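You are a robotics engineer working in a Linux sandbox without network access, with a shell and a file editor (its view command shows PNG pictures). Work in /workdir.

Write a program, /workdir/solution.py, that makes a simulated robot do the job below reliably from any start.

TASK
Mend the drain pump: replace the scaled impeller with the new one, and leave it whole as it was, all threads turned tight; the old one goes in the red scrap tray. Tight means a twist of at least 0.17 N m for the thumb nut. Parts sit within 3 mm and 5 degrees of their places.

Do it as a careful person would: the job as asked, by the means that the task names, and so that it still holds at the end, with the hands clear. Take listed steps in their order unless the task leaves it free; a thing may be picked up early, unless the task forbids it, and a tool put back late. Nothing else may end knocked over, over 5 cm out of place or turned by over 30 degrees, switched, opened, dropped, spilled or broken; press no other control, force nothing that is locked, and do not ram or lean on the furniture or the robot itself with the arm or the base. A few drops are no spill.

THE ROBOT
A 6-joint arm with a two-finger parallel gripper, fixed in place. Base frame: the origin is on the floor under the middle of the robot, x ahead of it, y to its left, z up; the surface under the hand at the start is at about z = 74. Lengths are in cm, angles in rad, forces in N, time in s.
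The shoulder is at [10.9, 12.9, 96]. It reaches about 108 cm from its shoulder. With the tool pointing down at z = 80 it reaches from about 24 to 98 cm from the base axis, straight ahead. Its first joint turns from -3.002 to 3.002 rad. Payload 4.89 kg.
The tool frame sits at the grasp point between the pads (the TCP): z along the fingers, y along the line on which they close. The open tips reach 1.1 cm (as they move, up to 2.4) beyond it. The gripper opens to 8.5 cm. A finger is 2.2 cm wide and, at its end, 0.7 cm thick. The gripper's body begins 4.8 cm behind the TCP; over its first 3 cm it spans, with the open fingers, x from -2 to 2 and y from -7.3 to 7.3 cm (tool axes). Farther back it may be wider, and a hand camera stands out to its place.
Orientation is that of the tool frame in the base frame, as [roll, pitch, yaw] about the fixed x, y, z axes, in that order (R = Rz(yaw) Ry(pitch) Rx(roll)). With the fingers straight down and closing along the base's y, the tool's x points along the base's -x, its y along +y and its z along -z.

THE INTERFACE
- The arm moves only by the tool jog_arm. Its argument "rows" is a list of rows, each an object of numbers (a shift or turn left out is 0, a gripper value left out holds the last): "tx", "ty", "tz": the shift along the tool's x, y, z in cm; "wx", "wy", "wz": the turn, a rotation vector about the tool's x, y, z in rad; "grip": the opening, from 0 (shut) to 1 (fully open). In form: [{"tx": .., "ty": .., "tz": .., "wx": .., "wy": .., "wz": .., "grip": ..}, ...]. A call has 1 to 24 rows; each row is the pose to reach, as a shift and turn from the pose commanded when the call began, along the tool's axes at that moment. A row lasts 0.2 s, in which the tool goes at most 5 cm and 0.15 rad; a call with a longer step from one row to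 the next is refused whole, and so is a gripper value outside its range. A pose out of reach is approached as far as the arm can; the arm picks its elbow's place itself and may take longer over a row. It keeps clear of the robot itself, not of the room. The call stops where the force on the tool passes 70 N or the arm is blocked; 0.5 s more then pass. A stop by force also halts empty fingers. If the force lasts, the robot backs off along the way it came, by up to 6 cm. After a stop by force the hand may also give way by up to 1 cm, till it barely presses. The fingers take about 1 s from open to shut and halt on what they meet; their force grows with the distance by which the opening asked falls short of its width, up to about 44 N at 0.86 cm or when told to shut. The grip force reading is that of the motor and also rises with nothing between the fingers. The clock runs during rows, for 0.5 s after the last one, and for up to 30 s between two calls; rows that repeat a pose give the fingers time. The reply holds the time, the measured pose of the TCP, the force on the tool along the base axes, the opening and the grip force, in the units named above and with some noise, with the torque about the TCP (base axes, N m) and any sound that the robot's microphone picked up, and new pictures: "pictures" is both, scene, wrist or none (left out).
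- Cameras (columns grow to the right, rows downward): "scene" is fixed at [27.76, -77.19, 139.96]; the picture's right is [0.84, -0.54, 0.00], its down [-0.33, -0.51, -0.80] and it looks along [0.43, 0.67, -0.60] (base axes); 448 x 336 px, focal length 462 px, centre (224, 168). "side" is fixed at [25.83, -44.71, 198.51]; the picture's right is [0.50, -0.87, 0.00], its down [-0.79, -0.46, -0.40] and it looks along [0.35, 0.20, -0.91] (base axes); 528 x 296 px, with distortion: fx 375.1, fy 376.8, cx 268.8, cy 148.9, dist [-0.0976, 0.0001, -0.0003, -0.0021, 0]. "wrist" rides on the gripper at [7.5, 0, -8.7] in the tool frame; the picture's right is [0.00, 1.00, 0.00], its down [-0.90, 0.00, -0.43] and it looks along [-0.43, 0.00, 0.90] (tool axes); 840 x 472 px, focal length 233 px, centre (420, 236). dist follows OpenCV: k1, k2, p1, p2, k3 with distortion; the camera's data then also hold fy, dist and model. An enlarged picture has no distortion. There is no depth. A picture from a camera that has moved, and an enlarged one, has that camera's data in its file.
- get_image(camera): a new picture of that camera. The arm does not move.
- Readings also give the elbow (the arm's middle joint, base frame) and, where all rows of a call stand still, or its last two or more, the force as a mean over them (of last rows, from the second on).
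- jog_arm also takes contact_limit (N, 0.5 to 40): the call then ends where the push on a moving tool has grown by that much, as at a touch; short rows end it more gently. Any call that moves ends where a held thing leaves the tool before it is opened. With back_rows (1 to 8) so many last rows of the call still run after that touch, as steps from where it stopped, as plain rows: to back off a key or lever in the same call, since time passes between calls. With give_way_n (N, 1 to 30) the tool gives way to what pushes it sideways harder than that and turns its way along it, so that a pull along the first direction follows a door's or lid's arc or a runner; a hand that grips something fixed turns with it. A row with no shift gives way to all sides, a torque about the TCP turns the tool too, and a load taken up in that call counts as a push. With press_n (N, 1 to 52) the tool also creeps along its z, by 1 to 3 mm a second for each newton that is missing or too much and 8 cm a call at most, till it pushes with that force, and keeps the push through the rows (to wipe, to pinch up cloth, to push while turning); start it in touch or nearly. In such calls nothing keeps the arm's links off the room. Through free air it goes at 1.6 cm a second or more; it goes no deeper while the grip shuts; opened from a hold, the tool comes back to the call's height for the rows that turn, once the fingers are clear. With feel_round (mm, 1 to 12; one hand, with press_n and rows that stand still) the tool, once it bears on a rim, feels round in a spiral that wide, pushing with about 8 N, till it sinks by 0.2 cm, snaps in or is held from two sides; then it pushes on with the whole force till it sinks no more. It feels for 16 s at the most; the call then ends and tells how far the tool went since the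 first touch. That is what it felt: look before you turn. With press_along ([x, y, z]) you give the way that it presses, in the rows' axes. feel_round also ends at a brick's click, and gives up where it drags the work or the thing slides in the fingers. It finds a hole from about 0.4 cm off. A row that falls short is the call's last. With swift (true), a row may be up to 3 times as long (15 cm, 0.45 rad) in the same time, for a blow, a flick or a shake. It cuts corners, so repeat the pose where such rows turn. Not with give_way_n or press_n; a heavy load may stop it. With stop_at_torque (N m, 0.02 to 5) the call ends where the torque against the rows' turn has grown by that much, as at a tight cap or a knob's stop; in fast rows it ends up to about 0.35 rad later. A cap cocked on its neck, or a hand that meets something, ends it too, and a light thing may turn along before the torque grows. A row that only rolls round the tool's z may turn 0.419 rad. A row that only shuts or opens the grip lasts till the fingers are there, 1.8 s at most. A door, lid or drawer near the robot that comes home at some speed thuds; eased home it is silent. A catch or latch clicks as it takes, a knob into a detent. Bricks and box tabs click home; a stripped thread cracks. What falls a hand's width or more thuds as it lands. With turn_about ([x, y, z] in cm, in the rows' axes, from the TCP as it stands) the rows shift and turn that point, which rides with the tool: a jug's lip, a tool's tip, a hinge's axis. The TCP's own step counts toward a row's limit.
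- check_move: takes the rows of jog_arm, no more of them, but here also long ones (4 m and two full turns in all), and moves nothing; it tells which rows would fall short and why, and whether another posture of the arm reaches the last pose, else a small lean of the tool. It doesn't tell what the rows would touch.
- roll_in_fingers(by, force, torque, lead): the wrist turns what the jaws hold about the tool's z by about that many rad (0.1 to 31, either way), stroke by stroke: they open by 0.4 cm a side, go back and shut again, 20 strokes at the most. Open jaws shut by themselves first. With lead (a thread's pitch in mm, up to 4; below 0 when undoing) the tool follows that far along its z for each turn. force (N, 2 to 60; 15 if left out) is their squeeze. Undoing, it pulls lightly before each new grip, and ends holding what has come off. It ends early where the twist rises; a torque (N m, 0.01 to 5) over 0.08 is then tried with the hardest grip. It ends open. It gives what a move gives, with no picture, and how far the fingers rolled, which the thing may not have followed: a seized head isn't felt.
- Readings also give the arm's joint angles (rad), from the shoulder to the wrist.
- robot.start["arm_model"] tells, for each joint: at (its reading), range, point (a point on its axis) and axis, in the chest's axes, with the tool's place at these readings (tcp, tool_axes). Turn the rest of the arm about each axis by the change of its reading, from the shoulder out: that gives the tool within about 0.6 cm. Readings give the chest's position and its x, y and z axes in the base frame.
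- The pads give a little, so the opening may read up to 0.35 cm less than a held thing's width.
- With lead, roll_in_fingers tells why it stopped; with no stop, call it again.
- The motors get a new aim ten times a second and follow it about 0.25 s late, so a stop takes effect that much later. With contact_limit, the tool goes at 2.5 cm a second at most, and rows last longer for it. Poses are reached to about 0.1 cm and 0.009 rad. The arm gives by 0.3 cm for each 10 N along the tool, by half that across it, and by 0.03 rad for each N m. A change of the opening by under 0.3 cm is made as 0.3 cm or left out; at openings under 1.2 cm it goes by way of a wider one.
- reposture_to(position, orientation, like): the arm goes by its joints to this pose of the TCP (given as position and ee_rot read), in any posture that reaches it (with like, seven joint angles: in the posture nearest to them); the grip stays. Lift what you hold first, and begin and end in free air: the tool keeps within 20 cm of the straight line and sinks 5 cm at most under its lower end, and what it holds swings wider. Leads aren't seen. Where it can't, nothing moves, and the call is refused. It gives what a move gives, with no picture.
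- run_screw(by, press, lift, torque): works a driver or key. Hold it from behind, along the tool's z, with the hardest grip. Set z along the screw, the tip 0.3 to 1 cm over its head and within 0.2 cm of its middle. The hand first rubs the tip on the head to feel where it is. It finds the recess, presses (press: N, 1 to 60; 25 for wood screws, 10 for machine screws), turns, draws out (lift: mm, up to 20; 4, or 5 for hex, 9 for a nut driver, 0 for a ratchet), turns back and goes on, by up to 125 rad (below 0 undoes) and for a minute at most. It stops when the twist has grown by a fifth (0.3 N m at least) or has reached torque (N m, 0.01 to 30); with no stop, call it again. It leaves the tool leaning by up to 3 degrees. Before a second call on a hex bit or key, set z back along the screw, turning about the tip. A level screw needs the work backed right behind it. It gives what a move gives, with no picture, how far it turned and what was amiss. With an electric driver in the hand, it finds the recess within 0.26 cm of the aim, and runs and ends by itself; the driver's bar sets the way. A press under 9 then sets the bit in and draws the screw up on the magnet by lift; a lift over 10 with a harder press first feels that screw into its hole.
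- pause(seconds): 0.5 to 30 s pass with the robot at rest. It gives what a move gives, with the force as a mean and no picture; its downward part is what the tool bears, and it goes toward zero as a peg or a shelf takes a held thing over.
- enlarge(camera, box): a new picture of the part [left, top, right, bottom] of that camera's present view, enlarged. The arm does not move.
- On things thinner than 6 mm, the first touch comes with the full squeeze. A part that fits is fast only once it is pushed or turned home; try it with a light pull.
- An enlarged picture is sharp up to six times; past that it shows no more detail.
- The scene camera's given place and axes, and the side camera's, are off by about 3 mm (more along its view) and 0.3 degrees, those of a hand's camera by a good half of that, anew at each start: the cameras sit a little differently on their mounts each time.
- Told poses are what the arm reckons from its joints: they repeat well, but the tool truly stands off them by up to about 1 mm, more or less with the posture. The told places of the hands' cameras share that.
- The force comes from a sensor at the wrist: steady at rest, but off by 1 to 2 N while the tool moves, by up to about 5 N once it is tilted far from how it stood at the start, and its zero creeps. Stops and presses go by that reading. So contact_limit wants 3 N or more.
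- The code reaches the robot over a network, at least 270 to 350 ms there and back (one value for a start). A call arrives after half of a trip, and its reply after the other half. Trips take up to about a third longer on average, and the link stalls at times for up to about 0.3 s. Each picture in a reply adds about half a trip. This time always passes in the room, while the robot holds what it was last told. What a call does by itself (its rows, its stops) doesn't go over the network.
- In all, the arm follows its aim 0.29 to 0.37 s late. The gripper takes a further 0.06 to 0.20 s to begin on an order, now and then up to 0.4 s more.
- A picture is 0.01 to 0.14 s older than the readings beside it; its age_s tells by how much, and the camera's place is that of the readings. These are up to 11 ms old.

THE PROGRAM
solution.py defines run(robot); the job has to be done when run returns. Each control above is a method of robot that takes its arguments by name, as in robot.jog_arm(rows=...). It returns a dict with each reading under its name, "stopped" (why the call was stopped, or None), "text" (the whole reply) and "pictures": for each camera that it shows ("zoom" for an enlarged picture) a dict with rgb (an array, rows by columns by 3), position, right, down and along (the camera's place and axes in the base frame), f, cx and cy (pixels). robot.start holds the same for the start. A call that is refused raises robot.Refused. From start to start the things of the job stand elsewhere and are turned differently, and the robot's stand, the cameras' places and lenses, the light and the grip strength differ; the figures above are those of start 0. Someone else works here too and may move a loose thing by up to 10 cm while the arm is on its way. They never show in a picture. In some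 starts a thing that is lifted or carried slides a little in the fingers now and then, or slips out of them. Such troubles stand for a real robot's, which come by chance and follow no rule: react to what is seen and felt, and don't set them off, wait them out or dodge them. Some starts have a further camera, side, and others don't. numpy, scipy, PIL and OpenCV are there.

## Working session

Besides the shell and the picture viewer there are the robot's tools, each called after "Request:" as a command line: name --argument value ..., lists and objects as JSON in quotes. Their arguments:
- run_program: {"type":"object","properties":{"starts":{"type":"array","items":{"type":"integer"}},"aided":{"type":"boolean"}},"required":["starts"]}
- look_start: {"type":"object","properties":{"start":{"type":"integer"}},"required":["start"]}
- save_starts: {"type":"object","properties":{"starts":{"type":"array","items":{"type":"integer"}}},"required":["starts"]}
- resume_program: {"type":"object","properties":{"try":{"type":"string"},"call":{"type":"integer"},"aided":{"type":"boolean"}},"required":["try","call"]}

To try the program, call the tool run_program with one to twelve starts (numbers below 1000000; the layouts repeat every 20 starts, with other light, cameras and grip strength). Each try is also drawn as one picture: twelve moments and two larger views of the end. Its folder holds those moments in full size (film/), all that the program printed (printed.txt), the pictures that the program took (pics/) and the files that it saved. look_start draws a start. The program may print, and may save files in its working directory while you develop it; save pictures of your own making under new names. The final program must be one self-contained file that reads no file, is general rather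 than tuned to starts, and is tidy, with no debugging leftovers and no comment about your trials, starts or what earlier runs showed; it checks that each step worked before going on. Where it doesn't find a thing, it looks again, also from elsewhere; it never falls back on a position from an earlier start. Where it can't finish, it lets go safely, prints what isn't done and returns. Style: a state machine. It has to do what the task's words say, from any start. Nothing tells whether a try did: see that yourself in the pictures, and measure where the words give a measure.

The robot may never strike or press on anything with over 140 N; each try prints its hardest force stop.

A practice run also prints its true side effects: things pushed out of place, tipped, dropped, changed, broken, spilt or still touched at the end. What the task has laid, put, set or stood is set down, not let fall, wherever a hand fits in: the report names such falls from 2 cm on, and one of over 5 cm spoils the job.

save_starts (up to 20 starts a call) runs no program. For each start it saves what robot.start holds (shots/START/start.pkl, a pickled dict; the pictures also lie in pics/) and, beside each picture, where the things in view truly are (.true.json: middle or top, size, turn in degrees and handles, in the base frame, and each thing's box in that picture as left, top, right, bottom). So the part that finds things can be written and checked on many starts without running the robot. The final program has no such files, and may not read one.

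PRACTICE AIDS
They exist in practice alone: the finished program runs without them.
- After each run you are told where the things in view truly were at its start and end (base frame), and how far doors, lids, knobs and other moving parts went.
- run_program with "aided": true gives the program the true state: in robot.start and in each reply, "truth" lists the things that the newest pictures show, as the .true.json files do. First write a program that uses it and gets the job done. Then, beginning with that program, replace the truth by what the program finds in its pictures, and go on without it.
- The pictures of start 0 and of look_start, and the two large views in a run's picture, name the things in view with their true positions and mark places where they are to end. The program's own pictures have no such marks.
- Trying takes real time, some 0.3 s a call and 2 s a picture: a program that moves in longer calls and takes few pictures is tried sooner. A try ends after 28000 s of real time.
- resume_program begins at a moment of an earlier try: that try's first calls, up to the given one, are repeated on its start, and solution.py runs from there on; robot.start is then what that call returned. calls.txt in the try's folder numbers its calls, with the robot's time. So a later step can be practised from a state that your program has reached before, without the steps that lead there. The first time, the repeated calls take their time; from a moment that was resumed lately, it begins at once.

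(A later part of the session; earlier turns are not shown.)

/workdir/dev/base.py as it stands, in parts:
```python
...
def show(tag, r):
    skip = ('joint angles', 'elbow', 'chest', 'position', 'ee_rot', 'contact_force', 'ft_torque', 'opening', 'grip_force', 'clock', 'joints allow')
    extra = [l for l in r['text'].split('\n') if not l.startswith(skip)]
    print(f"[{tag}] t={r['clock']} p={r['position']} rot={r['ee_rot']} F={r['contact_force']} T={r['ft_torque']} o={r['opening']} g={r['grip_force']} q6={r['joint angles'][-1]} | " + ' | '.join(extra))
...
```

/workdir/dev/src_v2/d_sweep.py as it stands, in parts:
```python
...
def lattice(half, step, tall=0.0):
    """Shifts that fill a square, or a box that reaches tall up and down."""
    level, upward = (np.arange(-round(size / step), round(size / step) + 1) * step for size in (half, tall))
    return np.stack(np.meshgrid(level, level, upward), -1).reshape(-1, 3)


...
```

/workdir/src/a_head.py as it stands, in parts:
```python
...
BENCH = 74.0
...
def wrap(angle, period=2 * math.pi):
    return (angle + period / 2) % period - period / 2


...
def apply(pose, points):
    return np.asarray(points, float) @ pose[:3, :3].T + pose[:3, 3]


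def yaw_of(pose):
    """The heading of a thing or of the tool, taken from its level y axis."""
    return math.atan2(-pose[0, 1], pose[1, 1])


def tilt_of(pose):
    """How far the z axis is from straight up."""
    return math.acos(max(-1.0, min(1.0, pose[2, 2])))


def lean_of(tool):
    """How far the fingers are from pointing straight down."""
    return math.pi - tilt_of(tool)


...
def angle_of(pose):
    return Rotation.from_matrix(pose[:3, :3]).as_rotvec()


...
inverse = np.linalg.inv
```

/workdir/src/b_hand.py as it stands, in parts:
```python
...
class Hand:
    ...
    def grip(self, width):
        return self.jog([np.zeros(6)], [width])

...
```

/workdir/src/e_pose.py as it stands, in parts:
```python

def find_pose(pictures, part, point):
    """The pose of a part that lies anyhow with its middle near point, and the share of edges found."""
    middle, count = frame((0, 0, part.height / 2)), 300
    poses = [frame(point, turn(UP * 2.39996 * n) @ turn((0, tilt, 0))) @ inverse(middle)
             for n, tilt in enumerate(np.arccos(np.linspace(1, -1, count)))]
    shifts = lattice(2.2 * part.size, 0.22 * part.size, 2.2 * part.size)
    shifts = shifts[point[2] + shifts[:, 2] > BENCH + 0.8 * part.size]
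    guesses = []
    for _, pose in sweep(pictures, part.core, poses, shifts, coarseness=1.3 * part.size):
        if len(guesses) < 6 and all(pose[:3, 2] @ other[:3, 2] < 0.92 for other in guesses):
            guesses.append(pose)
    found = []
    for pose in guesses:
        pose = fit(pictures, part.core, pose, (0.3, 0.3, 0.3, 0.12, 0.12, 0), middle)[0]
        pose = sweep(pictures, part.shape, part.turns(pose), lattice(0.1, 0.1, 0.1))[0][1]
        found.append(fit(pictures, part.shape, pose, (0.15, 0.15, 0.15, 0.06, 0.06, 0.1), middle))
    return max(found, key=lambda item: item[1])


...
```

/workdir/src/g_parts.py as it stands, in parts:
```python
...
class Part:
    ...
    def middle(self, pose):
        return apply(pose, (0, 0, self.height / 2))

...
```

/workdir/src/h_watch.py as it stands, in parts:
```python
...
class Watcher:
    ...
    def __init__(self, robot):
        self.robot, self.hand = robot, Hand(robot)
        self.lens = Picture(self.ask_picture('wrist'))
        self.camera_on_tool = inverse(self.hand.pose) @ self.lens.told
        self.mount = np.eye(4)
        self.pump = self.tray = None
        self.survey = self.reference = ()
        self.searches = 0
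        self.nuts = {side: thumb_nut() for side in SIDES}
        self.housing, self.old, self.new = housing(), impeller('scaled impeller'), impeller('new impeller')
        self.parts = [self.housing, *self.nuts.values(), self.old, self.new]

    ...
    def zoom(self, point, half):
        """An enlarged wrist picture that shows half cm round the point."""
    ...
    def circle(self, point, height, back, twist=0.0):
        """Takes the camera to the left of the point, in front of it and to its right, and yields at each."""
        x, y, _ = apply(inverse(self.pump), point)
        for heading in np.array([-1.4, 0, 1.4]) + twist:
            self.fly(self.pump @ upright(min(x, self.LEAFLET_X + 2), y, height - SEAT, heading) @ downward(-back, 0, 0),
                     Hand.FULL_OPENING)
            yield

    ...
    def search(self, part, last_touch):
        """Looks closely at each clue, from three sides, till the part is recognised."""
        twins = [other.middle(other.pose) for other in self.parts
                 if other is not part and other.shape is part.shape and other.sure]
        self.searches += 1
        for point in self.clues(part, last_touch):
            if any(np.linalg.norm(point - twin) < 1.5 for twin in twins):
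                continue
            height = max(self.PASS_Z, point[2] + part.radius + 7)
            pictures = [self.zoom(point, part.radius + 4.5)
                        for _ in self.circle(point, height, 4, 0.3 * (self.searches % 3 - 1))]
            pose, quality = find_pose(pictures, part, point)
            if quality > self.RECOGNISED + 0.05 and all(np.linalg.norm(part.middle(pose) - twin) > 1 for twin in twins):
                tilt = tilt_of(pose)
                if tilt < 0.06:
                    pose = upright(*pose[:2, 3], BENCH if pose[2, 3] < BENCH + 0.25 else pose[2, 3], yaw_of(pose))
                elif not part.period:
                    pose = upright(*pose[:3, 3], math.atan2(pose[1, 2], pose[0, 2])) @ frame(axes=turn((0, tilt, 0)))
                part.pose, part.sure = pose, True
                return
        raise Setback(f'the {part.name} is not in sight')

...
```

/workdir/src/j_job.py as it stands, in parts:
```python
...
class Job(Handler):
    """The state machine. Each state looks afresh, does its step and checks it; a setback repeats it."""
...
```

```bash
    def remove_nut(self, side):
        self.take_stock()
        if self.nut_on_stud(side) is not None:
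            self.unscrew(side)
        else:
            self.fetch(self.nuts[side])
        self.park((-12, 9 * side))

    def remove_housing(self):
        self.take_stock()
        self.fetch(self.housing)
        self.park((-14, 0))

    def scrap_old(self):
        self.take_stock()
        if self.in_tray(self.old) and not self.best_grip(self.old, self.old.pose)[2]:
            return
        self.fetch(self.old)
        for _ in range(3):
            goal = self.facing(upright(*self.tray[:3, 3], yaw_of(self.pump)))
            self.carry(raised(goal, 4))
            self.locate_tray([self.picture()])
            if gap(self.tray[:3, 3], goal[:3, 3]) < 1.0:
                self.set_down(goal)
                return
        raise Setback('the tray is not where it was')

    def fit_new(self):
        seat = self.shaft_seat()
        self.take_stock()
        self.fetch(self.new)
        self.line_up(self.facing(raised(seat, 2.3)))
        check(self.hand.jog([np.zeros(6)] * 4, press_n=25, feel_round=3), 'felt', 'sank')
        self.new.pose = seat
        self.release()
        height = self.height_on(self.new, seat, 1.7)
        if height is not None and height > 0.1:
            self.press_home(raised(seat, height))
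            height = self.height_on(self.new, seat, 1.7)
        if height is None or height > 0.15:
            raise Setback('it is not home on the shaft')

    def fit_housing(self):
        self.take_stock()
        self.fetch(self.housing)
        self.insert(self.pump, 2.2, 0.3)
        height = self.height_on(self.housing, self.pump, 1.8)
        if height is None or height > 0.15:
            raise Setback('it is not seated over the studs')

    def fit_nut(self, side):
        self.take_stock()
        if self.nut_on_stud(side) is None:
            self.fetch(self.nuts[side])
            self.insert(raised(self.nut_seat(side), 0.5), 1.2, 0.25)
            if self.nut_on_stud(side) is None:
                raise Setback('it does not stand on its stud')
        self.screw_on(side)
        height = self.nut_on_stud(side)
        if height is None or height > 0.15:
            raise Setback('it has not run down its thread')

    def tighten(self, side):
        self.straddle(side, -2.0)
        for twist in (self.TWIST, 0.8 * self.TWIST):
            self.hand.reply = self.robot.roll_in_fingers(by=3, lead=10 * self.PITCH, force=30, torque=twist)
            self.hand.resync()
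            if 'torque asked for' in self.hand.reply['text']:
                self.release()
                return
        raise Setback('the twist asked for was not reached')

    def inspect(self):
        self.take_stock()
        if not self.in_tray(self.old):
            self.scrap_old()
        self.fly(self.pump @ downward(0, 0, 12))
        pose, quality = fit([self.zoom(apply(self.pump, (0, 0, 4)), 7.5)], CLOSED_PUMP, self.pump, (0.3, 0.3, 0.3, 0, 0, 0.05))
        if quality < self.RECOGNISED or np.linalg.norm(pose[:3, 3] - self.pump[:3, 3]) > 0.2:
            raise Setback('the pump does not look as it did')

    # ------------------------------------------------------------------ work on the pump

    def press_home(self, pose):
        """Pushes on the impeller's hub with the shut fingers."""
        goal = pose @ downward(0, 0, self.new.height + fingertips(0))
        check(self.hand.settle(raised(goal, 1.0), width=0))
        self.hand.move(raised(goal, -0.5), 0.15, contact_limit=4)
        self.hand.jog([np.zeros(6)] * 10, press_n=45)
        check(self.hand.move(raised(goal, 3), 1.0))

    def nut_on_stud(self, side):
        """How far over its seat the nut stands on this stud, or None if it isn't there."""
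        nut, seat = self.nuts[side], self.nut_seat(side)
        return self.height_on(nut, seat, 1.0) if self.is_at(nut, seat) else None

    def straddle(self, side, wrist):
        """Puts the open fingers round the nut's head, with the wrist wound to this angle."""
        nut, seat, hand = self.nuts[side], self.nut_seat(side), self.hand
        goal = raised(seat @ nut.plain.tool, 0.5 * (nut.pose[2, 3] - seat[2, 3]))
        self.fly(raised(goal, 3.5), nut.plain.width + 1.0)
        check(hand.roll(wrist - hand.wrist))
        goal = downward(*goal[:3, 3], yaw_of(hand.aim))
        check(hand.settle(raised(goal, 2.0)))
        check(hand.move(goal, 0.5, contact_limit=8))
        check(hand.settle(goal))

    def unscrew(self, side):
        """Undoes the nut stroke by stroke, and ends holding it once a light pull lifts it."""
        nut, hand = self.nuts[side], self.hand
        self.straddle(side, self.STROKE / 2)
        rise, nut.sure = self.PITCH * self.STROKE / (2 * math.pi), False
        for stroke in range(16):
            check(hand.roll(-self.STROKE, width=0, advance=-rise * (stroke < 8)))
            if not self.holds(nut.plain):
                raise Setback('it is not in the fingers')
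            if stroke >= 6:
                rest, before = hand.aim, hand.feel()
                check(hand.move(raised(rest, 0.5), 0.25))
                if (before - hand.feel())[2] < 4:
                    self.held, self.grip, self.grasp = nut, nut.plain, inverse(raised(nut.plain.tool, -0.25))
                    self.check_hold()
                    return
                check(hand.move(rest, 0.25))
            check(hand.roll(self.STROKE, width=nut.plain.width + 1.0))
        raise Setback('it does not come off its thread')

    def screw_on(self, side):
        """Runs the nut down stroke by stroke, pressing lightly, till the twist rises."""
        nut, hand = self.nuts[side], self.hand
        self.straddle(side, -self.STROKE / 2)
        for _ in range(14):
            hand.grip(0)
            if not self.holds(nut.plain):
                raise Setback('it is not in the fingers')
            if hand.roll(self.STROKE, advance=0.15, stop_at_torque=0.1):
                break
            check(hand.roll(-self.STROKE, width=nut.plain.width + 1.0, advance=-0.15))
        self.release()


def run(robot):
    Job(robot).run()
EOF
python3 - <<'EOF'
s=open('/workdir/src/f_plan.py').read()
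s=s[:s.index('\n\ndef warmth')]
open('/workdir/src/f_plan.py','w').write(s)
EOF
cat > dev/build.sh <<'EOF'
#!/bin/sh
cd /workdir; cat src/a_head.py src/b_hand.py src/c_eye.py src/d_fit.py src/d_sweep.py src/d_shapes.py src/[e-j]_*.py "$@" > solution.py; python3 -m py_compile solution.py && wc -l solution.py
EOF
sed -i "s#sorted(glob.glob('/workdir/src/\*.py'))#['/workdir/src/'+n+'.py' for n in 'a_head b_hand c_eye d_fit d_sweep d_shapes'.split()] + sorted(glob.glob('/workdir/src/[e-j]_*.py'))#" dev/lib.py
dev/build.sh
cat > /tmp/t3.py <<'EOF'
import sys,time; sys.path.insert(0,'/workdir/dev')
import lib
from lib import *
t=time.time(); P={'thumb nut':thumb_nut(),'housing':housing(),'scaled impeller':impeller('a'),'new impeller':impeller('b')}; print(time.time()-t, [(len(p.grips),len(p.skin),round(p.radius,2),p.height) for p in P.values()], len(gripper(3.0)[1]))
CAM=frame((7.5,0,-8.7),np.array([[0,1,0],[-0.9,0,-0.43],[-0.43,0,0.9]]).T)
for r in drops():
    if not r['truth']: continue
    part=P[r['part']]
    A,B,C=([vload(r['run'],n) for n in r[k]] for k in ('before','after','close'))
    for p in B+C: p.screen=Shape(limbs=[(PUMP_BODY,r['pump']),(TRAY,r['tray']),(fingers(8.5),p.told@inverse(CAM))])
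    pts=apply(r['pump']@frame((-8,0,-0.3)),lattice(30,0.6,4.8)).reshape(101,-1,3)
    c=np.array(r['truth']['centre']); t=time.time()
    Q=changed_places(A,B,pts,part.size)
    d=[np.linalg.norm(p-c) for p in Q]
    s=''
    if Q:
        t=time.time(); pose,q=find_pose(C,part,Q[np.argmin(d)]); s=f"q={q:.2f} tilt={math.degrees(tilt_of(pose)):.0f}/{r['truth']['tilt']} {np.round(part.middle(pose)-c,1)} {time.time()-t:.0f}s"
    print(r['id'],r['part'][:7],np.round(d,1).tolist(),s,flush=True)
EOF
python3 /tmp/t3.py
```

```text
1354 solution.py
0.22758936882019043 [(768, 600, np.float64(1.25), np.float64(4.4)), (2304, 3618, np.float64(6.08), np.float64(6.1)), (2496, 830, np.float64(2.18), np.float64(2.28)), (2496, 830, np.float64(2.18), np.float64(2.28))] 2716
018_0:0 thumb n [1.8, 7.9] q=0.78 tilt=0/0 [-0. -0. -0.] 13s
018_0:1 thumb n [0.7, 10.6, 2.6, 11.2, 3.4] q=0.67 tilt=81/81 [ 0.  -0.1 -0.1] 8s
018_0:2 housing [14.5, 3.9, 3.8, 14.1, 3.6] q=0.61 tilt=124/124 [-0.2 -1.1  0.6] 13s
018_0:3 scaled  [19.4, 19.7, 0.6, 21.9, 3.9] q=0.63 tilt=134/133 [ 0.  -0.1 -0. ] 6s
018_0:4 new imp [5.4, 2.1, 3.5] q=0.80 tilt=0/0 [-0.  -0.1 -0. ] 7s
018_12:0 thumb n [0.3, 8.2, 7.6, 33.5] q=0.84 tilt=0/0 [0.  0.1 0. ] 11s
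018_12:1 thumb n [0.2, 3.5, 8.0, 11.5, 3.1] q=0.73 tilt=80/80 [-0.   0.1 -0. ] 7s
018_12:2 housing [] 
018_14:0 thumb n [1.1, 10.5, 2.3, 9.7, 2.2] q=0.64 tilt=104/103 [ 0. -0.  0.] 7s
018_14:1 thumb n [0.5, 8.5, 3.4, 9.2, 30.4] q=0.82 tilt=0/0 [ 0.1 -0.1  0. ] 11s
018_14:2 housing [13.2, 2.6, 3.8, 4.2, 11.9] q=0.66 tilt=124/124 [-0.8 -0.7  0.6] 12s
018_14:3 scaled  [8.1, 1.0, 5.8, 3.1, 7.9] q=0.59 tilt=41/41 [ 0.1 -0.1 -0. ] 9s
018_14:4 new imp [1.4, 2.6, 33.4, 33.2] q=0.69 tilt=135/133 [ 0.1 -0.1  0. ] 8s
018_16:0 thumb n [1.1, 10.4, 2.3, 9.0] q=0.69 tilt=104/104 [ 0.  0. -0.] 7s
018_16:1 thumb n [28.5, 3.3, 29.5, 3.6, 44.2] q=0.29 tilt=30/80 [ 0.3 -1.1  1.9] 10s
018_16:2 housing [17.9, 2.2, 20.5, 4.6, 4.3] q=0.65 tilt=124/124 [-0.6  0.9  0.6] 12s
018_16:3 scaled  [1.4, 17.1, 14.6, 2.1, 16.1] q=0.62 tilt=135/133 [ 0.1  0.1 -0. ] 6s
018_16:4 new imp [0.9, 3.1, 12.1] q=0.81 tilt=0/0 [ 0.   0.1 -0.1] 6s
018_3:0 thumb n [25.1, 1.2, 2.2, 23.8] q=0.69 tilt=81/81 [-0.  -0.1 -0.1] 7s
018_3:1 thumb n [0.2, 7.4, 2.9, 6.8] q=0.83 tilt=0/0 [-0.1 -0.1 -0. ] 11s
018_3:2 housing [16.0, 1.9, 3.8, 15.0, 11.2] q=0.68 tilt=124/124 [-0.6 -1.   0.5] 12s
018_3:3 scaled  [1.1, 10.5, 10.2, 8.5, 3.5] q=0.70 tilt=21/22 [-0.1 -0.  -0.1] 6s
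018_3:4 new imp [0.5, 9.2, 2.6, 10.2] q=0.71 tilt=135/133 [-0.1 -0.1 -0.1] 6s
018_5:0 thumb n [13.1, 0.3, 13.5, 8.6] q=0.72 tilt=81/81 [-0.  -0.1 -0. ] 8s
018_5:1 thumb n [10.2, 5.6, 1.3, 3.3, 9.7] q=0.58 tilt=81/80 [-0.1 -0.1 -0.1] 11s
018_5:2 housing [14.5, 1.7, 16.6, 4.0, 4.4] q=0.64 tilt=124/124 [-0.7  0.7  0.5] 15s
018_5:3 scaled  [1.6, 2.8, 3.0] q=0.68 tilt=8/9 [ 0.  -0.2 -0.1] 10s
018_9:0 thumb n [0.7, 6.9, 26.7, 5.8] q=0.82 tilt=0/0 [-0.  -0.1 -0. ] 12s
018_9:1 thumb n [0.6, 14.7, 13.7, 2.5, 2.8] q=0.73 tilt=80/80 [-0.1 -0.1 -0.1] 8s
018_9:2 housing [19.7, 9.5, 2.6, 5.0, 20.4] q=0.67 tilt=91/91 [-0.5  0.3 -1.1] 22s
018_9:3 scaled  [0.6, 14.7, 12.6, 30.2, 13.1] q=0.63 tilt=129/133 [ 0.  -0.1 -0. ] 8s
018_9:4 new imp [1.4, 13.2, 2.7, 2.3] q=0.74 tilt=0/0 [-0.  -0.  -0.1] 12s
```

```bash
cd /workdir && python3 - <<'EOF'
s=open('src/e_pose.py').read()
s=s.replace("def find_pose(pictures, part, point):","def find_pose(pictures, part, point, spread=2.2):")
s=s.replace("shifts = lattice(2.2 * part.size, 0.22 * part.size, 2.2 * part.size)","shifts = part.size * lattice(spread, 0.22, 2.0)")
open('src/e_pose.py','w').write(s)
s=open('src/h_watch.py').read()
s=s.replace("        self.searches = 0\n","        self.vain_searches = 0\n")
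s=s.replace('''        self.searches += 1
''','''        twist, spread = ((0, 2.2), (0.3, 3.3), (-0.3, 4.4))[self.vain_searches % 3]
        self.vain_searches += 1
''')
s=s.replace('''            pictures = [self.zoom(point, part.radius + 4.5)
                        for _ in self.circle(point, height, 4, 0.3 * (self.searches % 3 - 1))]
            pose, quality = find_pose(pictures, part, point)
''','''            pictures = [self.zoom(point, part.radius + 2 + spread) for _ in self.circle(point, height, 4, twist)]
            pose, quality = find_pose(pictures, part, point, spread)
''')
s=s.replace("                part.pose, part.sure = pose, True\n                return","                part.pose, part.sure, self.vain_searches = pose, True, 0\n                return")
open('src/h_watch.py','w').write(s)
EOF
cat > dev/shim.py <<'EOF'


# ---- development shim
import time as _time
_last = {}
class _Spy:
    def __init__(self, robot):
        self._r = robot; self.start = robot.start; self.Refused = robot.Refused
    def __getattr__(self, name):
        f = getattr(self._r, name)
        def call(**kw):
            r = f(**kw); _last['n'] = _last.get('n', 0) + 1
            if r.get('truth') is not None: _last['truth'] = r['truth']
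            if 'clock' in r: _last['clock'] = r['clock']
            skip = ('stops so far', 'joint angles', 'elbow', 'chest', 'position', 'ee_rot', 'contact_force', 'ft_torque', 'opening', 'grip_force', 'clock', 'joints allow', 'mean force', 'truth', 'picture', 'force stops')
            extra = [l for l in r.get('text', '').split('\n') if l and not l.startswith(skip)]
            if name in ('jog_arm', 'roll_in_fingers'):
                opts = {k: v for k, v in kw.items() if k != 'rows'}
                routine = r['stopped'] and ('as much as was asked' in r['stopped']) and kw.get('contact_limit') == 4
                tag = '!' if (r['stopped'] or extra) and not routine else ' '
                _log(f"{tag} #{_last['n']} {name[:4]} {len(kw.get('rows', []))} {opts or ''} p={r['position']} q6={r['joint angles'][-1]} F={r.get('mean force') or r['contact_force']} Tz={r['ft_torque'][2]} o={r['opening']} {' | '.join(extra)[:260]}")
            if name == 'check_move' and 'short' in r['text']: _log(f"  #{_last['n']} check {r['text'][:150]}")
            return r
        return call
def _log(s):
    with open('log.txt', 'a') as f: f.write(f"{_last.get('clock', 0):6.1f} {s}\n")
def _near(part, pose):
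    name = {'housing': 'pump housing'}.get(part.name, part.name)
    c = apply(pose, (-1.2 if part.name == 'housing' else 0, 0, {'housing': 3.03, 'thumb nut': 2.2}.get(part.name, 1.2)))
    T = [t for t in _last.get('truth', []) if t['name'] == name and 'centre' in t]
    if not T: return f'tilt={math.degrees(tilt_of(pose)):.1f}'
    t = min(T, key=lambda t: np.linalg.norm(np.array(t['centre']) - c))
    dy = wrap(yaw_of(pose) - math.radians(t['yaw'] + 90), part.period) if part.period else 0
    return f"err={np.round(c - t['centre'], 2)} dyaw={math.degrees(dy):.1f} tilt={math.degrees(tilt_of(pose)):.1f}/{t['tilt']}"
def _loc(s, p): return np.round(apply(inverse(s.pump), p) + (0, 0, 6), 1)
_fit = fit
def fit(*a, **k):
    p, q = _fit(*a, **k); _last['q'] = round(float(q), 2); return p, q
_sweep = sweep
def sweep(*a, **k):
    F = _sweep(*a, **k); _last['s'] = [round(float(f[0]), 2) for f in F[:3]]
    if len(a[3]) == 49 and len(a[0]) == 3: _last.setdefault('still', []).append(_last['s'][0])
    return F
_find_pose = find_pose
def find_pose(pictures, part, point, *a):
    t = _time.time(); p, q = _find_pose(pictures, part, point, *a)
    _log(f"= find_pose #{_last['n']} {part.name} clue={_loc(_last['job'], point)} q={q:.2f} at={_loc(_last['job'], part.middle(p))} {_near(part, p)} {_time.time() - t:.0f}s"); return p, q
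def _wrap(name, after=None):
    f = getattr(Job, name)
    def g(self, *a, **k):
        _last['job'] = self
        if after is None: _log(f'> {name} {[getattr(x, "name", x) for x in a if not isinstance(x, np.ndarray)]} #{_last.get("n")}')
        try: r = f(self, *a, **k)
        except Setback as e:
            if e is not _last.get('e'): _log(f'X {name}: {e} q={_last.get("q")} s={_last.get("s")}')
            _last['e'] = e; raise
        if after: _log(f'= {name} #{_last.get("n")} ' + after(self, r, *a))
        return r
    setattr(Job, name, g)
for _n in ('find_pump', 'remove_nut', 'remove_housing', 'scrap_old', 'fit_new', 'fit_housing', 'fit_nut', 'tighten', 'inspect', 'let_go', 'press_home'): _wrap(_n)
_wrap('measure_pump', lambda s, r, *a: f"{r} q={_last['q']} " + (f"pump={np.round(s.pump[:3, 3], 2)} {math.degrees(yaw_of(s.pump)):.1f} mount={np.round(s.mount[:3, 3], 2)} {_near(s.housing, s.pump)}" if r else ''))
_wrap('height_on', lambda s, r, p, *a: f"{p.name} h={r if r is None else round(r, 2)} q={_last['q']} {_near(p, p.pose) if p.pose is not None else ''}")
_wrap('recognise', lambda s, r, p, *a: f"{p.name} q={_last['q']} at={_loc(s, p.middle(p.pose))} {_near(p, p.pose)}")
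_wrap('look_in_hand', lambda s, r: f"{s.held.name} q={_last['q']} slid={np.round((s.grip.tool @ s.grasp)[:3, 3], 2)} {np.round(np.degrees(angle_of(s.grip.tool @ s.grasp)), 1)} {_near(s.held, s.hand.pose @ s.grasp)}")
_wrap('take_stock', lambda s, r: f"still={_last.pop('still', '')} tray={_loc(s, s.tray[:3, 3])} " + str([np.round(s.tray[:3, 3] - t['top'], 1).tolist() for t in _last.get('truth', []) if t['name'] == 'scrap tray']))
_wrap('best_grip', lambda s, r, p, pose: f"{p.name} rank={r[0].rank:.1f} w={r[0].width} open={r[1]:.1f} clear={r[2]} lean={math.degrees(lean_of(pose @ r[0].tool)):.0f} slope={(pose @ r[0].tool)[2, 1]:.2f} land={r[0].landing is not None and round(math.degrees(tilt_of(r[0].landing)))}")
_wrap('righting_pose', lambda s, r: f"at={_loc(s, s.held.middle(r))} tilt={math.degrees(tilt_of(r)):.0f} lean={math.degrees(lean_of(r @ s.grip.tool)):.0f}")
_wrap('lower', lambda s, r, d: f"{None if r is None else _loc(s, r[:3, 3])} {None if r is None else round(apply(r, s.held.skin)[:, 2].min() - BENCH, 2)}")
def run(robot):
    t = _time.time(); Job(_Spy(robot)).run(); print('real', round(_time.time() - t))
EOF
dev/build.sh dev/shim.py
cat > dev/show.sh <<'EOF'
#!/bin/sh
# show.sh RUN [pattern]
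for d in /workdir/runs/$1*; do echo "== $d"; grep -E "${2:-^ *[0-9.]+ [=>X!]}" $d/log.txt | cut -c1-${W:-200}; done
EOF
chmod +x dev/show.sh
```

```text
1424 solution.py
```

Request:
run_program --starts '[0,7,11]' --aided true

```text
start 0: the program ran to its end; ended at 1064 s after 501 calls; force stops 0; side effects: none; picture: runs/020_start0/film.png
truly, at the start (base frame, cm): new impeller middle [74.8, -41.8, 75.2], turned 56.0 degrees; pump housing middle [66.1, -29.0, 83.0], turned -90.0 degrees; thumb nut middle [67.3, -23.8, 82.8], turned -90.0 degrees; thumb nut middle [67.3, -34.2, 82.8], turned -90.0 degrees; scrap tray top [68.3, -12.0, 74.4], turned -90.0 degrees; red scrap tray middle [68.3, -12.0, 75.5], turned -90.0 degrees; drain pump leaflet middle [93.9, -22.0, 87.3], turned -96.0 degrees
truly, at the end (base frame, cm): new impeller middle [67.3, -29.0, 81.5], turned 90.0 degrees; pump housing middle [66.1, -29.0, 83.0], turned -90.0 degrees; thumb nut middle [67.3, -23.8, 82.8], turned 6.0 degrees; thumb nut middle [67.3, -34.2, 82.8], turned 112.0 degrees; scaled impeller middle [68.2, -12.1, 75.6], turned -91.0 degrees; scrap tray top [68.3, -12.0, 74.4], turned -90.0 degrees; red scrap tray middle [68.3, -12.0, 75.5], turned -90.0 degrees; drain pump leaflet middle [93.9, -22.0, 87.3], turned -96.0 degrees; rubber diaphragm middle [65.9, -59.2, 75.1], turned 90.0 degrees; rubber diaphragm middle [70.5, -59.2, 75.1], turned 90.0 degrees; rubber diaphragm middle [61.3, -59.2, 75.1], turned 90.0 degrees; flow limiter middle [75.8, -59.2, 75.6], turned 90.0 degrees; brass hose union middle [81.0, -59.2, 77.2], turned 90.0 degrees; grey seal tray middle [70.8, -62.2, 74.7], turned -90.0 degrees; steel plunger middle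 [68.3, -65.8, 76.1], turned 90.0 degrees; steel plunger middle [63.3, -65.8, 76.1], turned 90.0 degrees
screw on the right thumb nut: the thumb nut is not in the fingers
The pump is mended.
real 913

start 7: the program ran to its end; ended at 938 s after 458 calls; force stops 0; side effects: none; picture: runs/020_start7/film.png
truly, at the start (base frame, cm): new impeller middle [53.3, -40.7, 75.2], turned -148.0 degrees; pump housing middle [46.0, -61.1, 83.0], turned -180.0 degrees; thumb nut middle [51.2, -62.3, 82.8], turned -180.0 degrees; thumb nut middle [40.8, -62.3, 82.8], turned -180.0 degrees; scrap tray top [63.0, -63.3, 74.4], turned 180.0 degrees; steel plunger middle [9.2, -58.3, 76.1], turned 0.0 degrees; steel plunger middle [9.2, -63.3, 76.1], turned 0.0 degrees; steel plunger middle [9.2, -68.3, 76.1], turned 0.0 degrees; clamp bar middle [-10.0, -77.1, 75.6], turned 180.0 degrees; bar rest middle [-10.0, -77.1, 74.7], turned 180.0 degrees; grey seal tray middle [12.8, -65.8, 74.7], turned 180.0 degrees; rubber diaphragm middle [15.8, -56.3, 75.1], turned 0.0 degrees; rubber diaphragm middle [15.8, -60.9, 75.1], turned 0.0 degrees; mesh strainer middle [9.2, -75.3, 75.4], turned 0.0 degrees; rubber diaphragm middle [15.8, -65.5, 75.1], turned 0.0 degrees; flow limiter middle [15.8, -70.8, 75.6], turned 0.0 degrees
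truly, at the end (base frame, cm): new impeller middle [46.0, -62.3, 81.5], turned 179.0 degrees; pump housing middle [46.0, -61.1, 83.0], turned -180.0 degrees; thumb nut middle [51.2, -62.3, 82.8], turned -145.0 degrees; thumb nut middle [40.8, -62.3, 82.8], turned -137.0 degrees; scaled impeller middle [62.9, -63.2, 75.6], turned -180.0 degrees; scrap tray top [63.0, -63.3, 74.4], turned 180.0 degrees; drain pump leaflet middle [55.1, -81.1, 87.3], turned 177.0 degrees; red scrap tray middle [63.0, -63.3, 75.5], turned 180.0 degrees; rubber diaphragm middle [15.8, -60.9, 75.1], turned 0.0 degrees; rubber diaphragm middle [15.8, -65.5, 75.1], turned 0.0 degrees; rubber diaphragm middle [15.8, -56.3, 75.1], turned 0.0 degrees; flow limiter middle [15.8, -70.8, 75.6], turned 0.0 degrees; brass hose union middle [15.8, -76.0, 77.2], turned 0.0 degrees; grey seal tray middle [12.8, -65.8, 74.7], turned 180.0 degrees; steel plunger middle [9.2, -63.3, 76.1], turned 0.0 degrees; steel plunger middle [9.2, -58.3, 76.1], turned 0.0 degrees
The pump is mended.
real 833

start 11: the program ran to its end; ended at 1013 s after 496 calls; force stops 0; side effects: none; picture: runs/020_start11/film.png
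truly, at the start (base frame, cm): new impeller middle [80.3, 23.5, 75.2], turned 9.0 degrees; pump housing middle [74.3, 12.1, 83.0], turned -45.0 degrees; thumb nut middle [71.5, 16.6, 82.8], turned -45.0 degrees; thumb nut middle [78.8, 9.3, 82.8], turned -45.0 degrees; scaled impeller middle [75.2, 12.9, 81.5], turned -45.0 degrees; scrap tray top [63.9, 25.7, 74.4], turned -45.0 degrees; red scrap tray middle [63.9, 25.7, 75.5], turned -45.0 degrees
truly, at the end (base frame, cm): new impeller middle [75.2, 13.0, 81.5], turned 44.0 degrees; pump housing middle [74.4, 12.1, 83.0], turned -45.0 degrees; thumb nut middle [71.5, 16.6, 82.8], turned 56.0 degrees; thumb nut middle [78.8, 9.3, 82.8], turned 29.0 degrees; scaled impeller middle [63.8, 25.4, 75.6], turned -45.0 degrees; scrap tray top [63.9, 25.7, 74.4], turned -45.0 degrees; red scrap tray middle [63.9, 25.7, 75.5], turned -45.0 degrees; drain pump leaflet middle [86.3, 39.0, 87.3], turned -46.0 degrees; rubber diaphragm middle [95.5, -9.4, 75.1], turned 135.0 degrees; rubber diaphragm middle [98.8, -6.2, 75.1], turned 135.0 degrees; rubber diaphragm middle [92.3, -12.7, 75.1], turned 135.0 degrees; flow limiter middle [102.5, -2.4, 75.6], turned 135.0 degrees; brass hose union middle [106.2, 1.3, 77.2], turned 135.0 degrees; grey seal tray middle [101.1, -8.1, 74.7], turned -45.0 degrees; steel plunger middle [101.9, -12.4, 76.1], turned 135.0 degrees; steel plunger middle [98.4, -15.9, 76.1], turned 135.0 degrees
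screw on the right thumb nut: the move was stopped: stopped in row 9: the held thing left the tool; the commanded pose is now the measured one
The pump is mended.
real 884
```

```bash
cd /workdir && W=190 dev/show.sh 020_start0; W=190 dev/show.sh 020_start11 '[X!] |find_pose|best_grip|righting|take_stock'; W=190 dev/show.sh 020_start7 '[X!] |find_pose|take_stock'
```

```text
== /workdir/runs/020_start0
   0.0 > find_pump [] #1
  19.8 = measure_pump #16 True q=0.79 pump=[ 67.31 -29.06  80.  ] 0.1 mount=[-0.09  0.13  0.03] err=[ 0.01 -0.06  0.03] dyaw=0.1 tilt=0.0/0
  19.8 > remove_nut [-1] #16
  48.1 = find_pose #29 new impeller clue=[  7.5 -12.7   1.1] q=0.78 at=[  7.5 -12.8   1.2] err=[ 0.02 -0.02  0.02] dyaw=0.5 tilt=0.2/0 7s
  48.1 = take_stock #29 still=[0.57, 0.56, 0.6] tray=[ 0.9 16.9  0.4] [[-0.1, -0.2, 0.0]]
  59.8 = height_on #32 thumb nut h=-0.06 q=0.84 err=[-0.   -0.06 -0.06] dyaw=0.0 tilt=0.0/0
 159.5 = look_in_hand #68 thumb nut q=0.91 slid=[ 0.07 -0.06  0.05] [ 0.1 -0.1  0. ] err=[ 0.02 -0.04  0.05] dyaw=0.0 tilt=0.2/0
 165.1 = lower #71 [-12.   -9.    0.1] 0.11
 168.6 = recognise #74 thumb nut q=0.9 at=[-12.   -9.    2.2] err=[-0.05 -0.06  0.  ] dyaw=0.0 tilt=0.0/0
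 168.6 > remove_nut [1] #74
 181.7 = take_stock #81 still=[0.61, 0.58, 0.6, 0.47] tray=[ 0.9 17.   0.4] [[-0.1, -0.1, 0.0]]
 186.1 = height_on #83 thumb nut h=-0.02 q=0.86 err=[-0.   -0.06 -0.02] dyaw=0.0 tilt=0.0/0
 280.6 = look_in_hand #115 thumb nut q=0.89 slid=[ 0.02 -0.05 -0.01] [ 0.1 -0.   0. ] err=[ 0.   -0.02  0.  ] dyaw=0.0 tilt=0.3/0
 290.1 = lower #121 [-12.    9.1   0. ] 0.08
 293.8 = recognise #124 thumb nut q=0.89 at=[-12.    9.    2.2] err=[ 0.03 -0.06  0.  ] dyaw=0.0 tilt=0.0/0
 293.8 > remove_housing [] #124
 307.2 = take_stock #131 still=[0.66, 0.65, 0.62, 0.5] tray=[ 0.9 17.   0.4] [[-0.1, -0.1, 0.0]]
 307.2 = best_grip #132 housing rank=0.0 w=3.0 open=4.4 clear=True lean=0 slope=0.00 land=0
 311.9 = recognise #134 housing q=0.73 at=[-0. -0.  9.] err=[-0.01 -0.07  0.03] dyaw=0.1 tilt=0.0/0
 335.7 = look_in_hand #149 housing q=0.78 slid=[ 0.1  -0.03 -0.11] [ 0.1 -0.3  0. ] err=[ 0.04 -0.01 -0.02] dyaw=0.0 tilt=0.1/0
 345.6 = lower #155 [-14.2  -0.   -0. ] -0.05
 349.0 = recognise #158 housing q=0.77 at=[-14.2  -0.    3. ] err=[-0.03 -0.11  0.03] dyaw=0.0 tilt=0.0/0
 349.0 > scrap_old [] #158
 362.3 = take_stock #165 still=[0.71, 0.63, 0.63, 0.65, 0.5] tray=[ 0.9 16.9  0.4] [[-0.1, -0.2, 0.0]]
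 362.3 = best_grip #166 scaled impeller rank=0.0 w=1.38 open=2.8 clear=True lean=0 slope=0.00 land=0
 367.9 = recognise #168 scaled impeller q=0.73 at=[-0.  -0.   7.4] err=[-0.   -0.08  0.  ] dyaw=0.7 tilt=0.0/0
 396.3 = look_in_hand #187 scaled impeller q=0.67 slid=[ 0.   -0.05 -0.17] [ 0.9  1.7 -0.7] err=[ 0.04 -0.11 -0.16] dyaw=0.9 tilt=1.7/0
 404.8 = lower #192 [ 0.9 16.9  0.3] 0.32
 408.6 = recognise #195 scaled impeller q=0.77 at=[ 0.9 16.9  1.5] err=[-0.03 -0.06  0.  ] dyaw=0.7 tilt=0.0/0
 408.6 > fit_new [] #195
 421.5 = take_stock #202 still=[0.7, 0.63, 0.64, 0.64, 0.51] tray=[ 0.9 17.   0.4] [[-0.1, -0.1, 0.0]]
 421.5 = best_grip #203 new impeller rank=0.0 w=1.38 open=2.8 clear=True lean=0 slope=0.00 land=0
 428.3 = recognise #205 new impeller q=0.76 at=[  7.5 -12.8   1.1] err=[-0.   -0.04  0.  ] dyaw=-0.3 tilt=0.0/0
 447.1 = look_in_hand #216 new impeller q=0.7 slid=[-0.08  0.04  0.11] [-0.8 -0.5  8.4] err=[-0.06 -0.1   0.12] dyaw=0.3 tilt=0.9/0
 462.3 ! #222 jog_ 4 {'press_n': 25, 'feel_round': 3} p=[67.26, -29.06, 84.16] q6=-0.492 F=[-0.15, 0.66, 8.19] Tz=0.01 o=1.36 the tool went since the first touch: [-0.11, -0.05, -0.01] | sto
 468.7 = height_on #227 new impeller h=0.0 q=0.69 err=[-0.02 -0.09  0.  ] dyaw=-0.7 tilt=0.0/0
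 468.7 > fit_housing [] #227
 481.1 = take_stock #234 still=[0.71, 0.66, 0.64, 0.65, 0.7] tray=[ 0.9 17.   0.4] [[-0.1, -0.1, 0.0]]
 481.1 = best_grip #235 housing rank=0.0 w=3.0 open=4.4 clear=True lean=0 slope=0.00 land=0
 486.7 = recognise #237 housing q=0.77 at=[-14.3  -0.    3. ] err=[-0.04 -0.1   0.03] dyaw=0.0 tilt=0.0/0
 506.5 = look_in_hand #249 housing q=0.75 slid=[-0.02 -0.04  0.03] [-0.   0.1 -0.2] err=[-0.03 -0.05  0.04] dyaw=0.1 tilt=0.0/0
 518.0 = lower #255 [-0.  0.  6.] 6.01
 524.5 = height_on #260 housing h=-0.01 q=0.75 err=[ 0.03 -0.06  0.02] dyaw=0.1 tilt=0.0/0
 524.5 > fit_nut [-1] #260
 537.1 = take_stock #267 still=[0.66, 0.63, 0.67, 0.63] tray=[ 0.9 16.9  0.4] [[-0.1, -0.2, 0.0]]
 537.1 = best_grip #268 thumb nut rank=0.0 w=2.48 open=3.9 clear=True lean=0 slope=0.00 land=0
 542.7 = recognise #270 thumb nut q=0.9 at=[-12.   -9.    2.2] err=[-0.04 -0.08  0.  ] dyaw=0.0 tilt=0.0/0
 545.8 ! #272 jog_ 1  p=[55.35, -38.11, 83.15] q6=-0.88 F=[-0.1, 0.7, 0.9] Tz=0.03 o=3.88 heard: thud
 552.8 X fit_nut: the thumb nut is not in the fingers q=0.9 s=[0.63, 0.6, 0.53]
 552.8 > let_go [] #276
 556.8 > fit_nut [-1] #278
 585.5 = find_pose #291 thumb nut clue=[-12.   -9.    2.2] q=0.16 at=[-12.7  -7.4   2.6] err=[ 0.96 -4.43  1.48] dyaw=0.0 tilt=95.0/80 11s
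 610.8 = find_pose #297 thumb nut clue=[-14.   -4.8   0.9] q=0.68 at=[-13.6  -3.1   1. ] err=[-0.01 -0.04 -0.06] dyaw=0.0 tilt=80.6/80 7s
 610.8 = take_stock #297 still=[0.67, 0.62, 0.64] tray=[ 0.9 16.9  0.4] [[-0.1, -0.2, 0.0]]
 610.8 = best_grip #298 thumb nut rank=1.0 w=2.48 open=3.9 clear=True lean=43 slope=0.00 land=0
 627.3 = recognise #301 thumb nut q=0.91 at=[-13.6  -3.1   1. ] err=[-0.01 -0.06 -0.06] dyaw=0.0 tilt=80.6/80
 644.0 = righting_pose #313 at=[-18.    0.    2.2] tilt=0 lean=37
 652.0 = look_in_hand #317 thumb nut q=0.9 slid=[-0.4   0.05  0.09] [-0.2  4.6 -0.5] err=[ 0.16 -0.16  0.01] dyaw=0.0 tilt=4.7/1
 661.3 = lower #323 [-18.   -0.    0.1] 0.16
 664.7 = recognise #326 thumb nut q=0.83 at=[-18.3  -0.    2.2] err=[ 0.07 -0.11 -0.05] dyaw=0.0 tilt=0.0/0
 678.7 = take_stock #333 still=[0.66, 0.62, 0.64, 0.64] tray=[ 0.9 17.   0.4] [[-0.1, -0.1, 0.0]]
 678.7 = best_grip #334 thumb nut rank=0.0 w=2.48 open=3.9 clear=True lean=0 slope=0.00 land=0
 684.5 = recognise #336 thumb nut q=0.83 at=[-18.3   0.    2.2] err=[ 0.08 -0.08 -0.05] dyaw=0.0 tilt=0.0/0
 709.2 = look_in_hand #351 thumb nut q=0.9 slid=[-0.04  0.01  0.13] [-0.8  0.2 -0.2] err=[-0.01 -0.04  0.03] dyaw=0.0 tilt=0.8/1
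 719.1 = lower #357 [-0.1 -5.2  7.1] 7.15
 724.8 = height_on #361 thumb nut h=0.47 q=0.84 err=[ 0.02 -0.09 -0.03] dyaw=0.0 tilt=0.0/0
 823.1 ! #395 jog_ 14 {'stop_at_torque': 0.1} p=[67.23, -34.26, 86.48] q6=-1.449 F=[1.4, -0.7, -0.2] Tz=-0.12 o=2.48 stopped in row 5: the torque grew by the amount asked; the commanded pose
 829.1 = height_on #399 thumb nut h=-0.01 q=0.84 err=[ 0.01 -0.07 -0.01] dyaw=0.0 tilt=0.0/0
 829.1 > fit_nut [1] #399
 841.5 = take_stock #406 still=[0.61, 0.52, 0.68, 0.63] tray=[ 0.9 17.   0.4] [[-0.1, -0.1, 0.0]]
 841.5 = best_grip #407 thumb nut rank=0.0 w=2.48 open=3.9 clear=True lean=0 slope=0.00 land=0
 847.2 = recognise #409 thumb nut q=0.9 at=[-12.    9.    2.2] err=[ 0.03 -0.08  0.  ] dyaw=0.0 tilt=0.0/0
 863.2 = look_in_hand #418 thumb nut q=0.86 slid=[-0.04  0.04  0.03] [1.2 0.2 0. ] err=[ 0.01 -0.12 -0.01] dyaw=0.0 tilt=1.1/1
 873.1 = lower #424 [0.  5.2 7. ] 7.09
 878.8 = height_on #428 thumb nut h=0.48 q=0.87 err=[ 0.   -0.06 -0.02] dyaw=0.0 tilt=0.0/0
 972.7 ! #462 jog_ 14 {'stop_at_torque': 0.1} p=[67.26, -23.81, 86.51] q6=-1.171 F=[3.8, 1.4, -0.4] Tz=-0.18 o=2.48 stopped in row 7: the torque grew by the amount asked; the commanded pose 
 978.7 = height_on #466 thumb nut h=-0.02 q=0.84 err=[-0.01 -0.08 -0.02] dyaw=0.0 tilt=0.0/0
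 978.7 > tighten [1] #466
1005.1 ! #475 roll 0 {'by': 3, 'lead': 0.8, 'force': 30, 'torque': 0.3} p=[67.26, -23.86, 86.23] q6=-1.798 F=[0.26, 1.08, 0.48] Tz=0.03 o=3.77 fingers rolled: 0.0 | strokes: 2 | stopped: the
1008.8 > tighten [-1] #477
1039.9 ! #489 roll 0 {'by': 3, 'lead': 0.8, 'force': 30, 'torque': 0.3} p=[67.28, -34.22, 86.28] q6=-1.56 F=[-0.2, 0.03, 0.21] Tz=0.03 o=3.77 fingers rolled: 0.14 | strokes: 2 | stopped: the
1043.6 > inspect [] #491
1057.2 = take_stock #498 still=[0.57, 0.58, 0.59, 0.64] tray=[ 0.9 17.   0.4] [[-0.1, -0.1, 0.0]]
== /workdir/runs/020_start11
  46.3 = find_pose #28 new impeller clue=[11.3  3.6  1.1] q=0.81 at=[11.   3.8  1.2] err=[ 0.05 -0.11  0.03] dyaw=-0.4 tilt=0.2/0 10s
  46.3 = take_stock #28 still=[0.56, 0.55, 0.57] tray=[ 0.9 16.9  0.4] [[0.0, -0.2, 0.0]]
 179.2 = take_stock #81 still=[0.6, 0.62, 0.55, 0.56] tray=[ 0.9 16.9  0.4] [[0.0, -0.2, 0.0]]
 307.9 = take_stock #136 still=[0.64, 0.56, 0.61, 0.53] tray=[ 0.9 16.9  0.4] [[0.0, -0.2, 0.0]]
 307.9 = best_grip #137 housing rank=0.0 w=3.0 open=4.4 clear=True lean=0 slope=0.00 land=0
 361.1 = take_stock #170 still=[0.69, 0.59, 0.6, 0.62, 0.57] tray=[ 0.9 16.9  0.4] [[0.0, -0.2, 0.0]]
 361.1 = best_grip #171 scaled impeller rank=0.0 w=1.38 open=2.8 clear=True lean=0 slope=0.00 land=0
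 415.8 = take_stock #205 still=[0.69, 0.55, 0.63, 0.58, 0.55] tray=[ 0.9 16.9  0.4] [[0.0, -0.2, 0.0]]
 415.8 = best_grip #206 new impeller rank=0.0 w=1.38 open=2.8 clear=True lean=0 slope=0.00 land=0
 459.5 ! #227 jog_ 4 {'press_n': 25, 'feel_round': 3} p=[75.23, 13.0, 84.16] q6=-0.789 F=[-0.41, 0.1, 10.05] Tz=0.01 o=1.39 the tool went since the first touch: [0.02, 0.06, -1.35] | stopped
 478.2 = take_stock #239 still=[0.69, 0.58, 0.61, 0.56, 0.66] tray=[ 0.9 16.9  0.4] [[0.0, -0.2, 0.0]]
 478.2 = best_grip #240 housing rank=0.0 w=3.0 open=4.4 clear=True lean=0 slope=0.00 land=0
 533.0 = take_stock #272 still=[0.63, 0.54, 0.63, 0.6] tray=[ 0.9 16.9  0.4] [[0.0, -0.2, 0.0]]
 533.0 = best_grip #273 thumb nut rank=0.0 w=2.48 open=3.9 clear=True lean=0 slope=0.00 land=0
 558.6 ! #288 jog_ 15  p=[76.4, 4.53, 83.73] q6=-0.908 F=[0.1, 0.4, -0.1] Tz=0.01 o=0.0 stopped in row 9: the held thing left the tool; the commanded pose is now the measured one
 558.6 X fit_nut: the move was stopped: stopped in row 9: the held thing left the tool; the commanded pose is now the measured one q=0.89 s=[0.6, 0.58, 0.53]
 590.4 = find_pose #303 thumb nut clue=[ -7.4 -10.2   0.9] q=0.64 at=[ -7.9 -10.4   1.1] err=[ 0.02 -0.05 -0.02] dyaw=0.0 tilt=80.9/81 8s
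 590.4 = take_stock #303 still=[0.63, 0.62, 0.61] tray=[ 0.9 16.9  0.4] [[0.0, -0.2, 0.0]]
 590.4 = best_grip #304 thumb nut rank=1.0 w=2.48 open=3.9 clear=True lean=43 slope=0.00 land=0
 616.6 = righting_pose #316 at=[-18.    0.    2.2] tilt=0 lean=37
 651.0 = take_stock #336 still=[0.63, 0.62, 0.64, 0.58] tray=[ 0.9 16.9  0.4] [[0.0, -0.2, 0.0]]
 651.0 = best_grip #337 thumb nut rank=0.0 w=2.48 open=3.9 clear=True lean=0 slope=0.00 land=0
 788.4 ! #396 jog_ 14 {'stop_at_torque': 0.1} p=[78.85, 9.27, 86.45] q6=-1.297 F=[-0.7, 3.4, 0.9] Tz=-0.22 o=2.49 stopped in row 6: the torque grew by the amount asked; the commanded pose is
 806.1 = take_stock #407 still=[0.6, 0.54, 0.63, 0.6] tray=[ 0.9 16.9  0.4] [[0.0, -0.2, 0.0]]
 806.1 = best_grip #408 thumb nut rank=0.0 w=2.48 open=3.9 clear=True lean=0 slope=0.00 land=0
 936.9 ! #466 jog_ 14 {'stop_at_torque': 0.1} p=[71.5, 16.64, 86.49] q6=-1.196 F=[0.0, 0.1, 0.6] Tz=-0.16 o=2.49 stopped in row 7: the torque grew by the amount asked; the commanded pose is 
 963.1 ! #476 roll 0 {'by': 3, 'lead': 0.8, 'force': 30, 'torque': 0.3} p=[71.52, 16.55, 86.22] q6=-1.716 F=[-0.44, -0.14, 0.04] Tz=0.02 o=3.77 fingers rolled: 0.122 | strokes: 2 | stopped: 
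 989.3 ! #484 roll 0 {'by': 3, 'lead': 0.8, 'force': 30, 'torque': 0.3} p=[78.85, 9.24, 86.22] q6=-1.66 F=[-0.15, -0.13, 0.31] Tz=0.01 o=3.77 fingers rolled: 0.14 | strokes: 2 | stopped: the
1006.0 = take_stock #493 still=[0.55, 0.56, 0.53, 0.57] tray=[ 0.9 16.9  0.4] [[0.0, -0.2, 0.0]]
== /workdir/runs/020_start7
  47.9 = find_pose #28 new impeller clue=[-21.6   7.3   1.1] q=0.70 at=[-21.6   7.3   1.2] err=[-0.05 -0.1   0.02] dyaw=0.4 tilt=0.4/0 10s
  47.9 = take_stock #28 still=[0.57, 0.6, 0.57] tray=[ 0.9 16.9  0.4] [[-0.2, 0.0, 0.0]]
 183.5 = take_stock #85 still=[0.61, 0.71, 0.55, 0.54] tray=[ 0.9 16.9  0.4] [[-0.2, 0.0, 0.0]]
 309.2 = take_stock #138 still=[0.65, 0.71, 0.7, 0.56] tray=[ 0.9 16.9  0.4] [[-0.2, 0.0, 0.0]]
 360.5 = take_stock #170 still=[0.71, 0.66, 0.7, 0.6, 0.55] tray=[ 0.9 16.9  0.4] [[-0.2, 0.0, 0.0]]
 418.7 = take_stock #208 still=[0.69, 0.62, 0.69, 0.6, 0.55] tray=[ 0.9 16.9  0.4] [[-0.2, 0.0, 0.0]]
 462.5 ! #232 jog_ 4 {'press_n': 25, 'feel_round': 3} p=[45.91, -62.34, 84.14] q6=0.391 F=[0.62, 0.14, 6.46] Tz=0.02 o=1.4 the tool went since the first touch: [-0.07, 0.07, 0.0] | stopped i
 496.9 = take_stock #253 still=[0.7, 0.67, 0.67, 0.55, 0.67] tray=[ 0.9 16.9  0.4] [[-0.2, 0.0, 0.0]]
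 554.3 = take_stock #289 still=[0.65, 0.71, 0.69, 0.59] tray=[ 0.9 16.9  0.4] [[-0.2, 0.0, 0.0]]
 686.3 ! #347 jog_ 14 {'stop_at_torque': 0.1} p=[40.75, -62.3, 86.48] q6=-1.306 F=[3.0, -0.7, 0.1] Tz=-0.09 o=2.48 stopped in row 7: the torque grew by the amount asked; the commanded pose i
 706.6 = take_stock #358 still=[0.61, 0.6, 0.7, 0.55] tray=[ 0.9 16.9  0.4] [[-0.2, 0.0, 0.0]]
 839.9 ! #415 jog_ 14 {'stop_at_torque': 0.1} p=[51.09, -62.32, 86.52] q6=-1.346 F=[0.8, 1.4, 1.4] Tz=-0.09 o=2.48 stopped in row 5: the torque grew by the amount asked; the commanded pose i
 876.5 ! #431 roll 0 {'by': 3, 'lead': 0.8, 'force': 30, 'torque': 0.3} p=[51.17, -62.33, 86.32] q6=-1.602 F=[-0.16, -0.28, -0.54] Tz=0.01 o=3.75 fingers rolled: 0.314 | strokes: 2 | stopped
 912.4 ! #445 roll 0 {'by': 3, 'lead': 0.8, 'force': 30, 'torque': 0.3} p=[40.78, -62.31, 86.25] q6=-1.527 F=[0.0, -0.24, -0.44] Tz=0.01 o=3.75 fingers rolled: 0.297 | strokes: 2 | stopped: 
 931.2 = take_stock #455 still=[0.57, 0.59, 0.58, 0.54] tray=[ 0.9 16.9  0.4] [[-0.2, 0.0, 0.0]]
```

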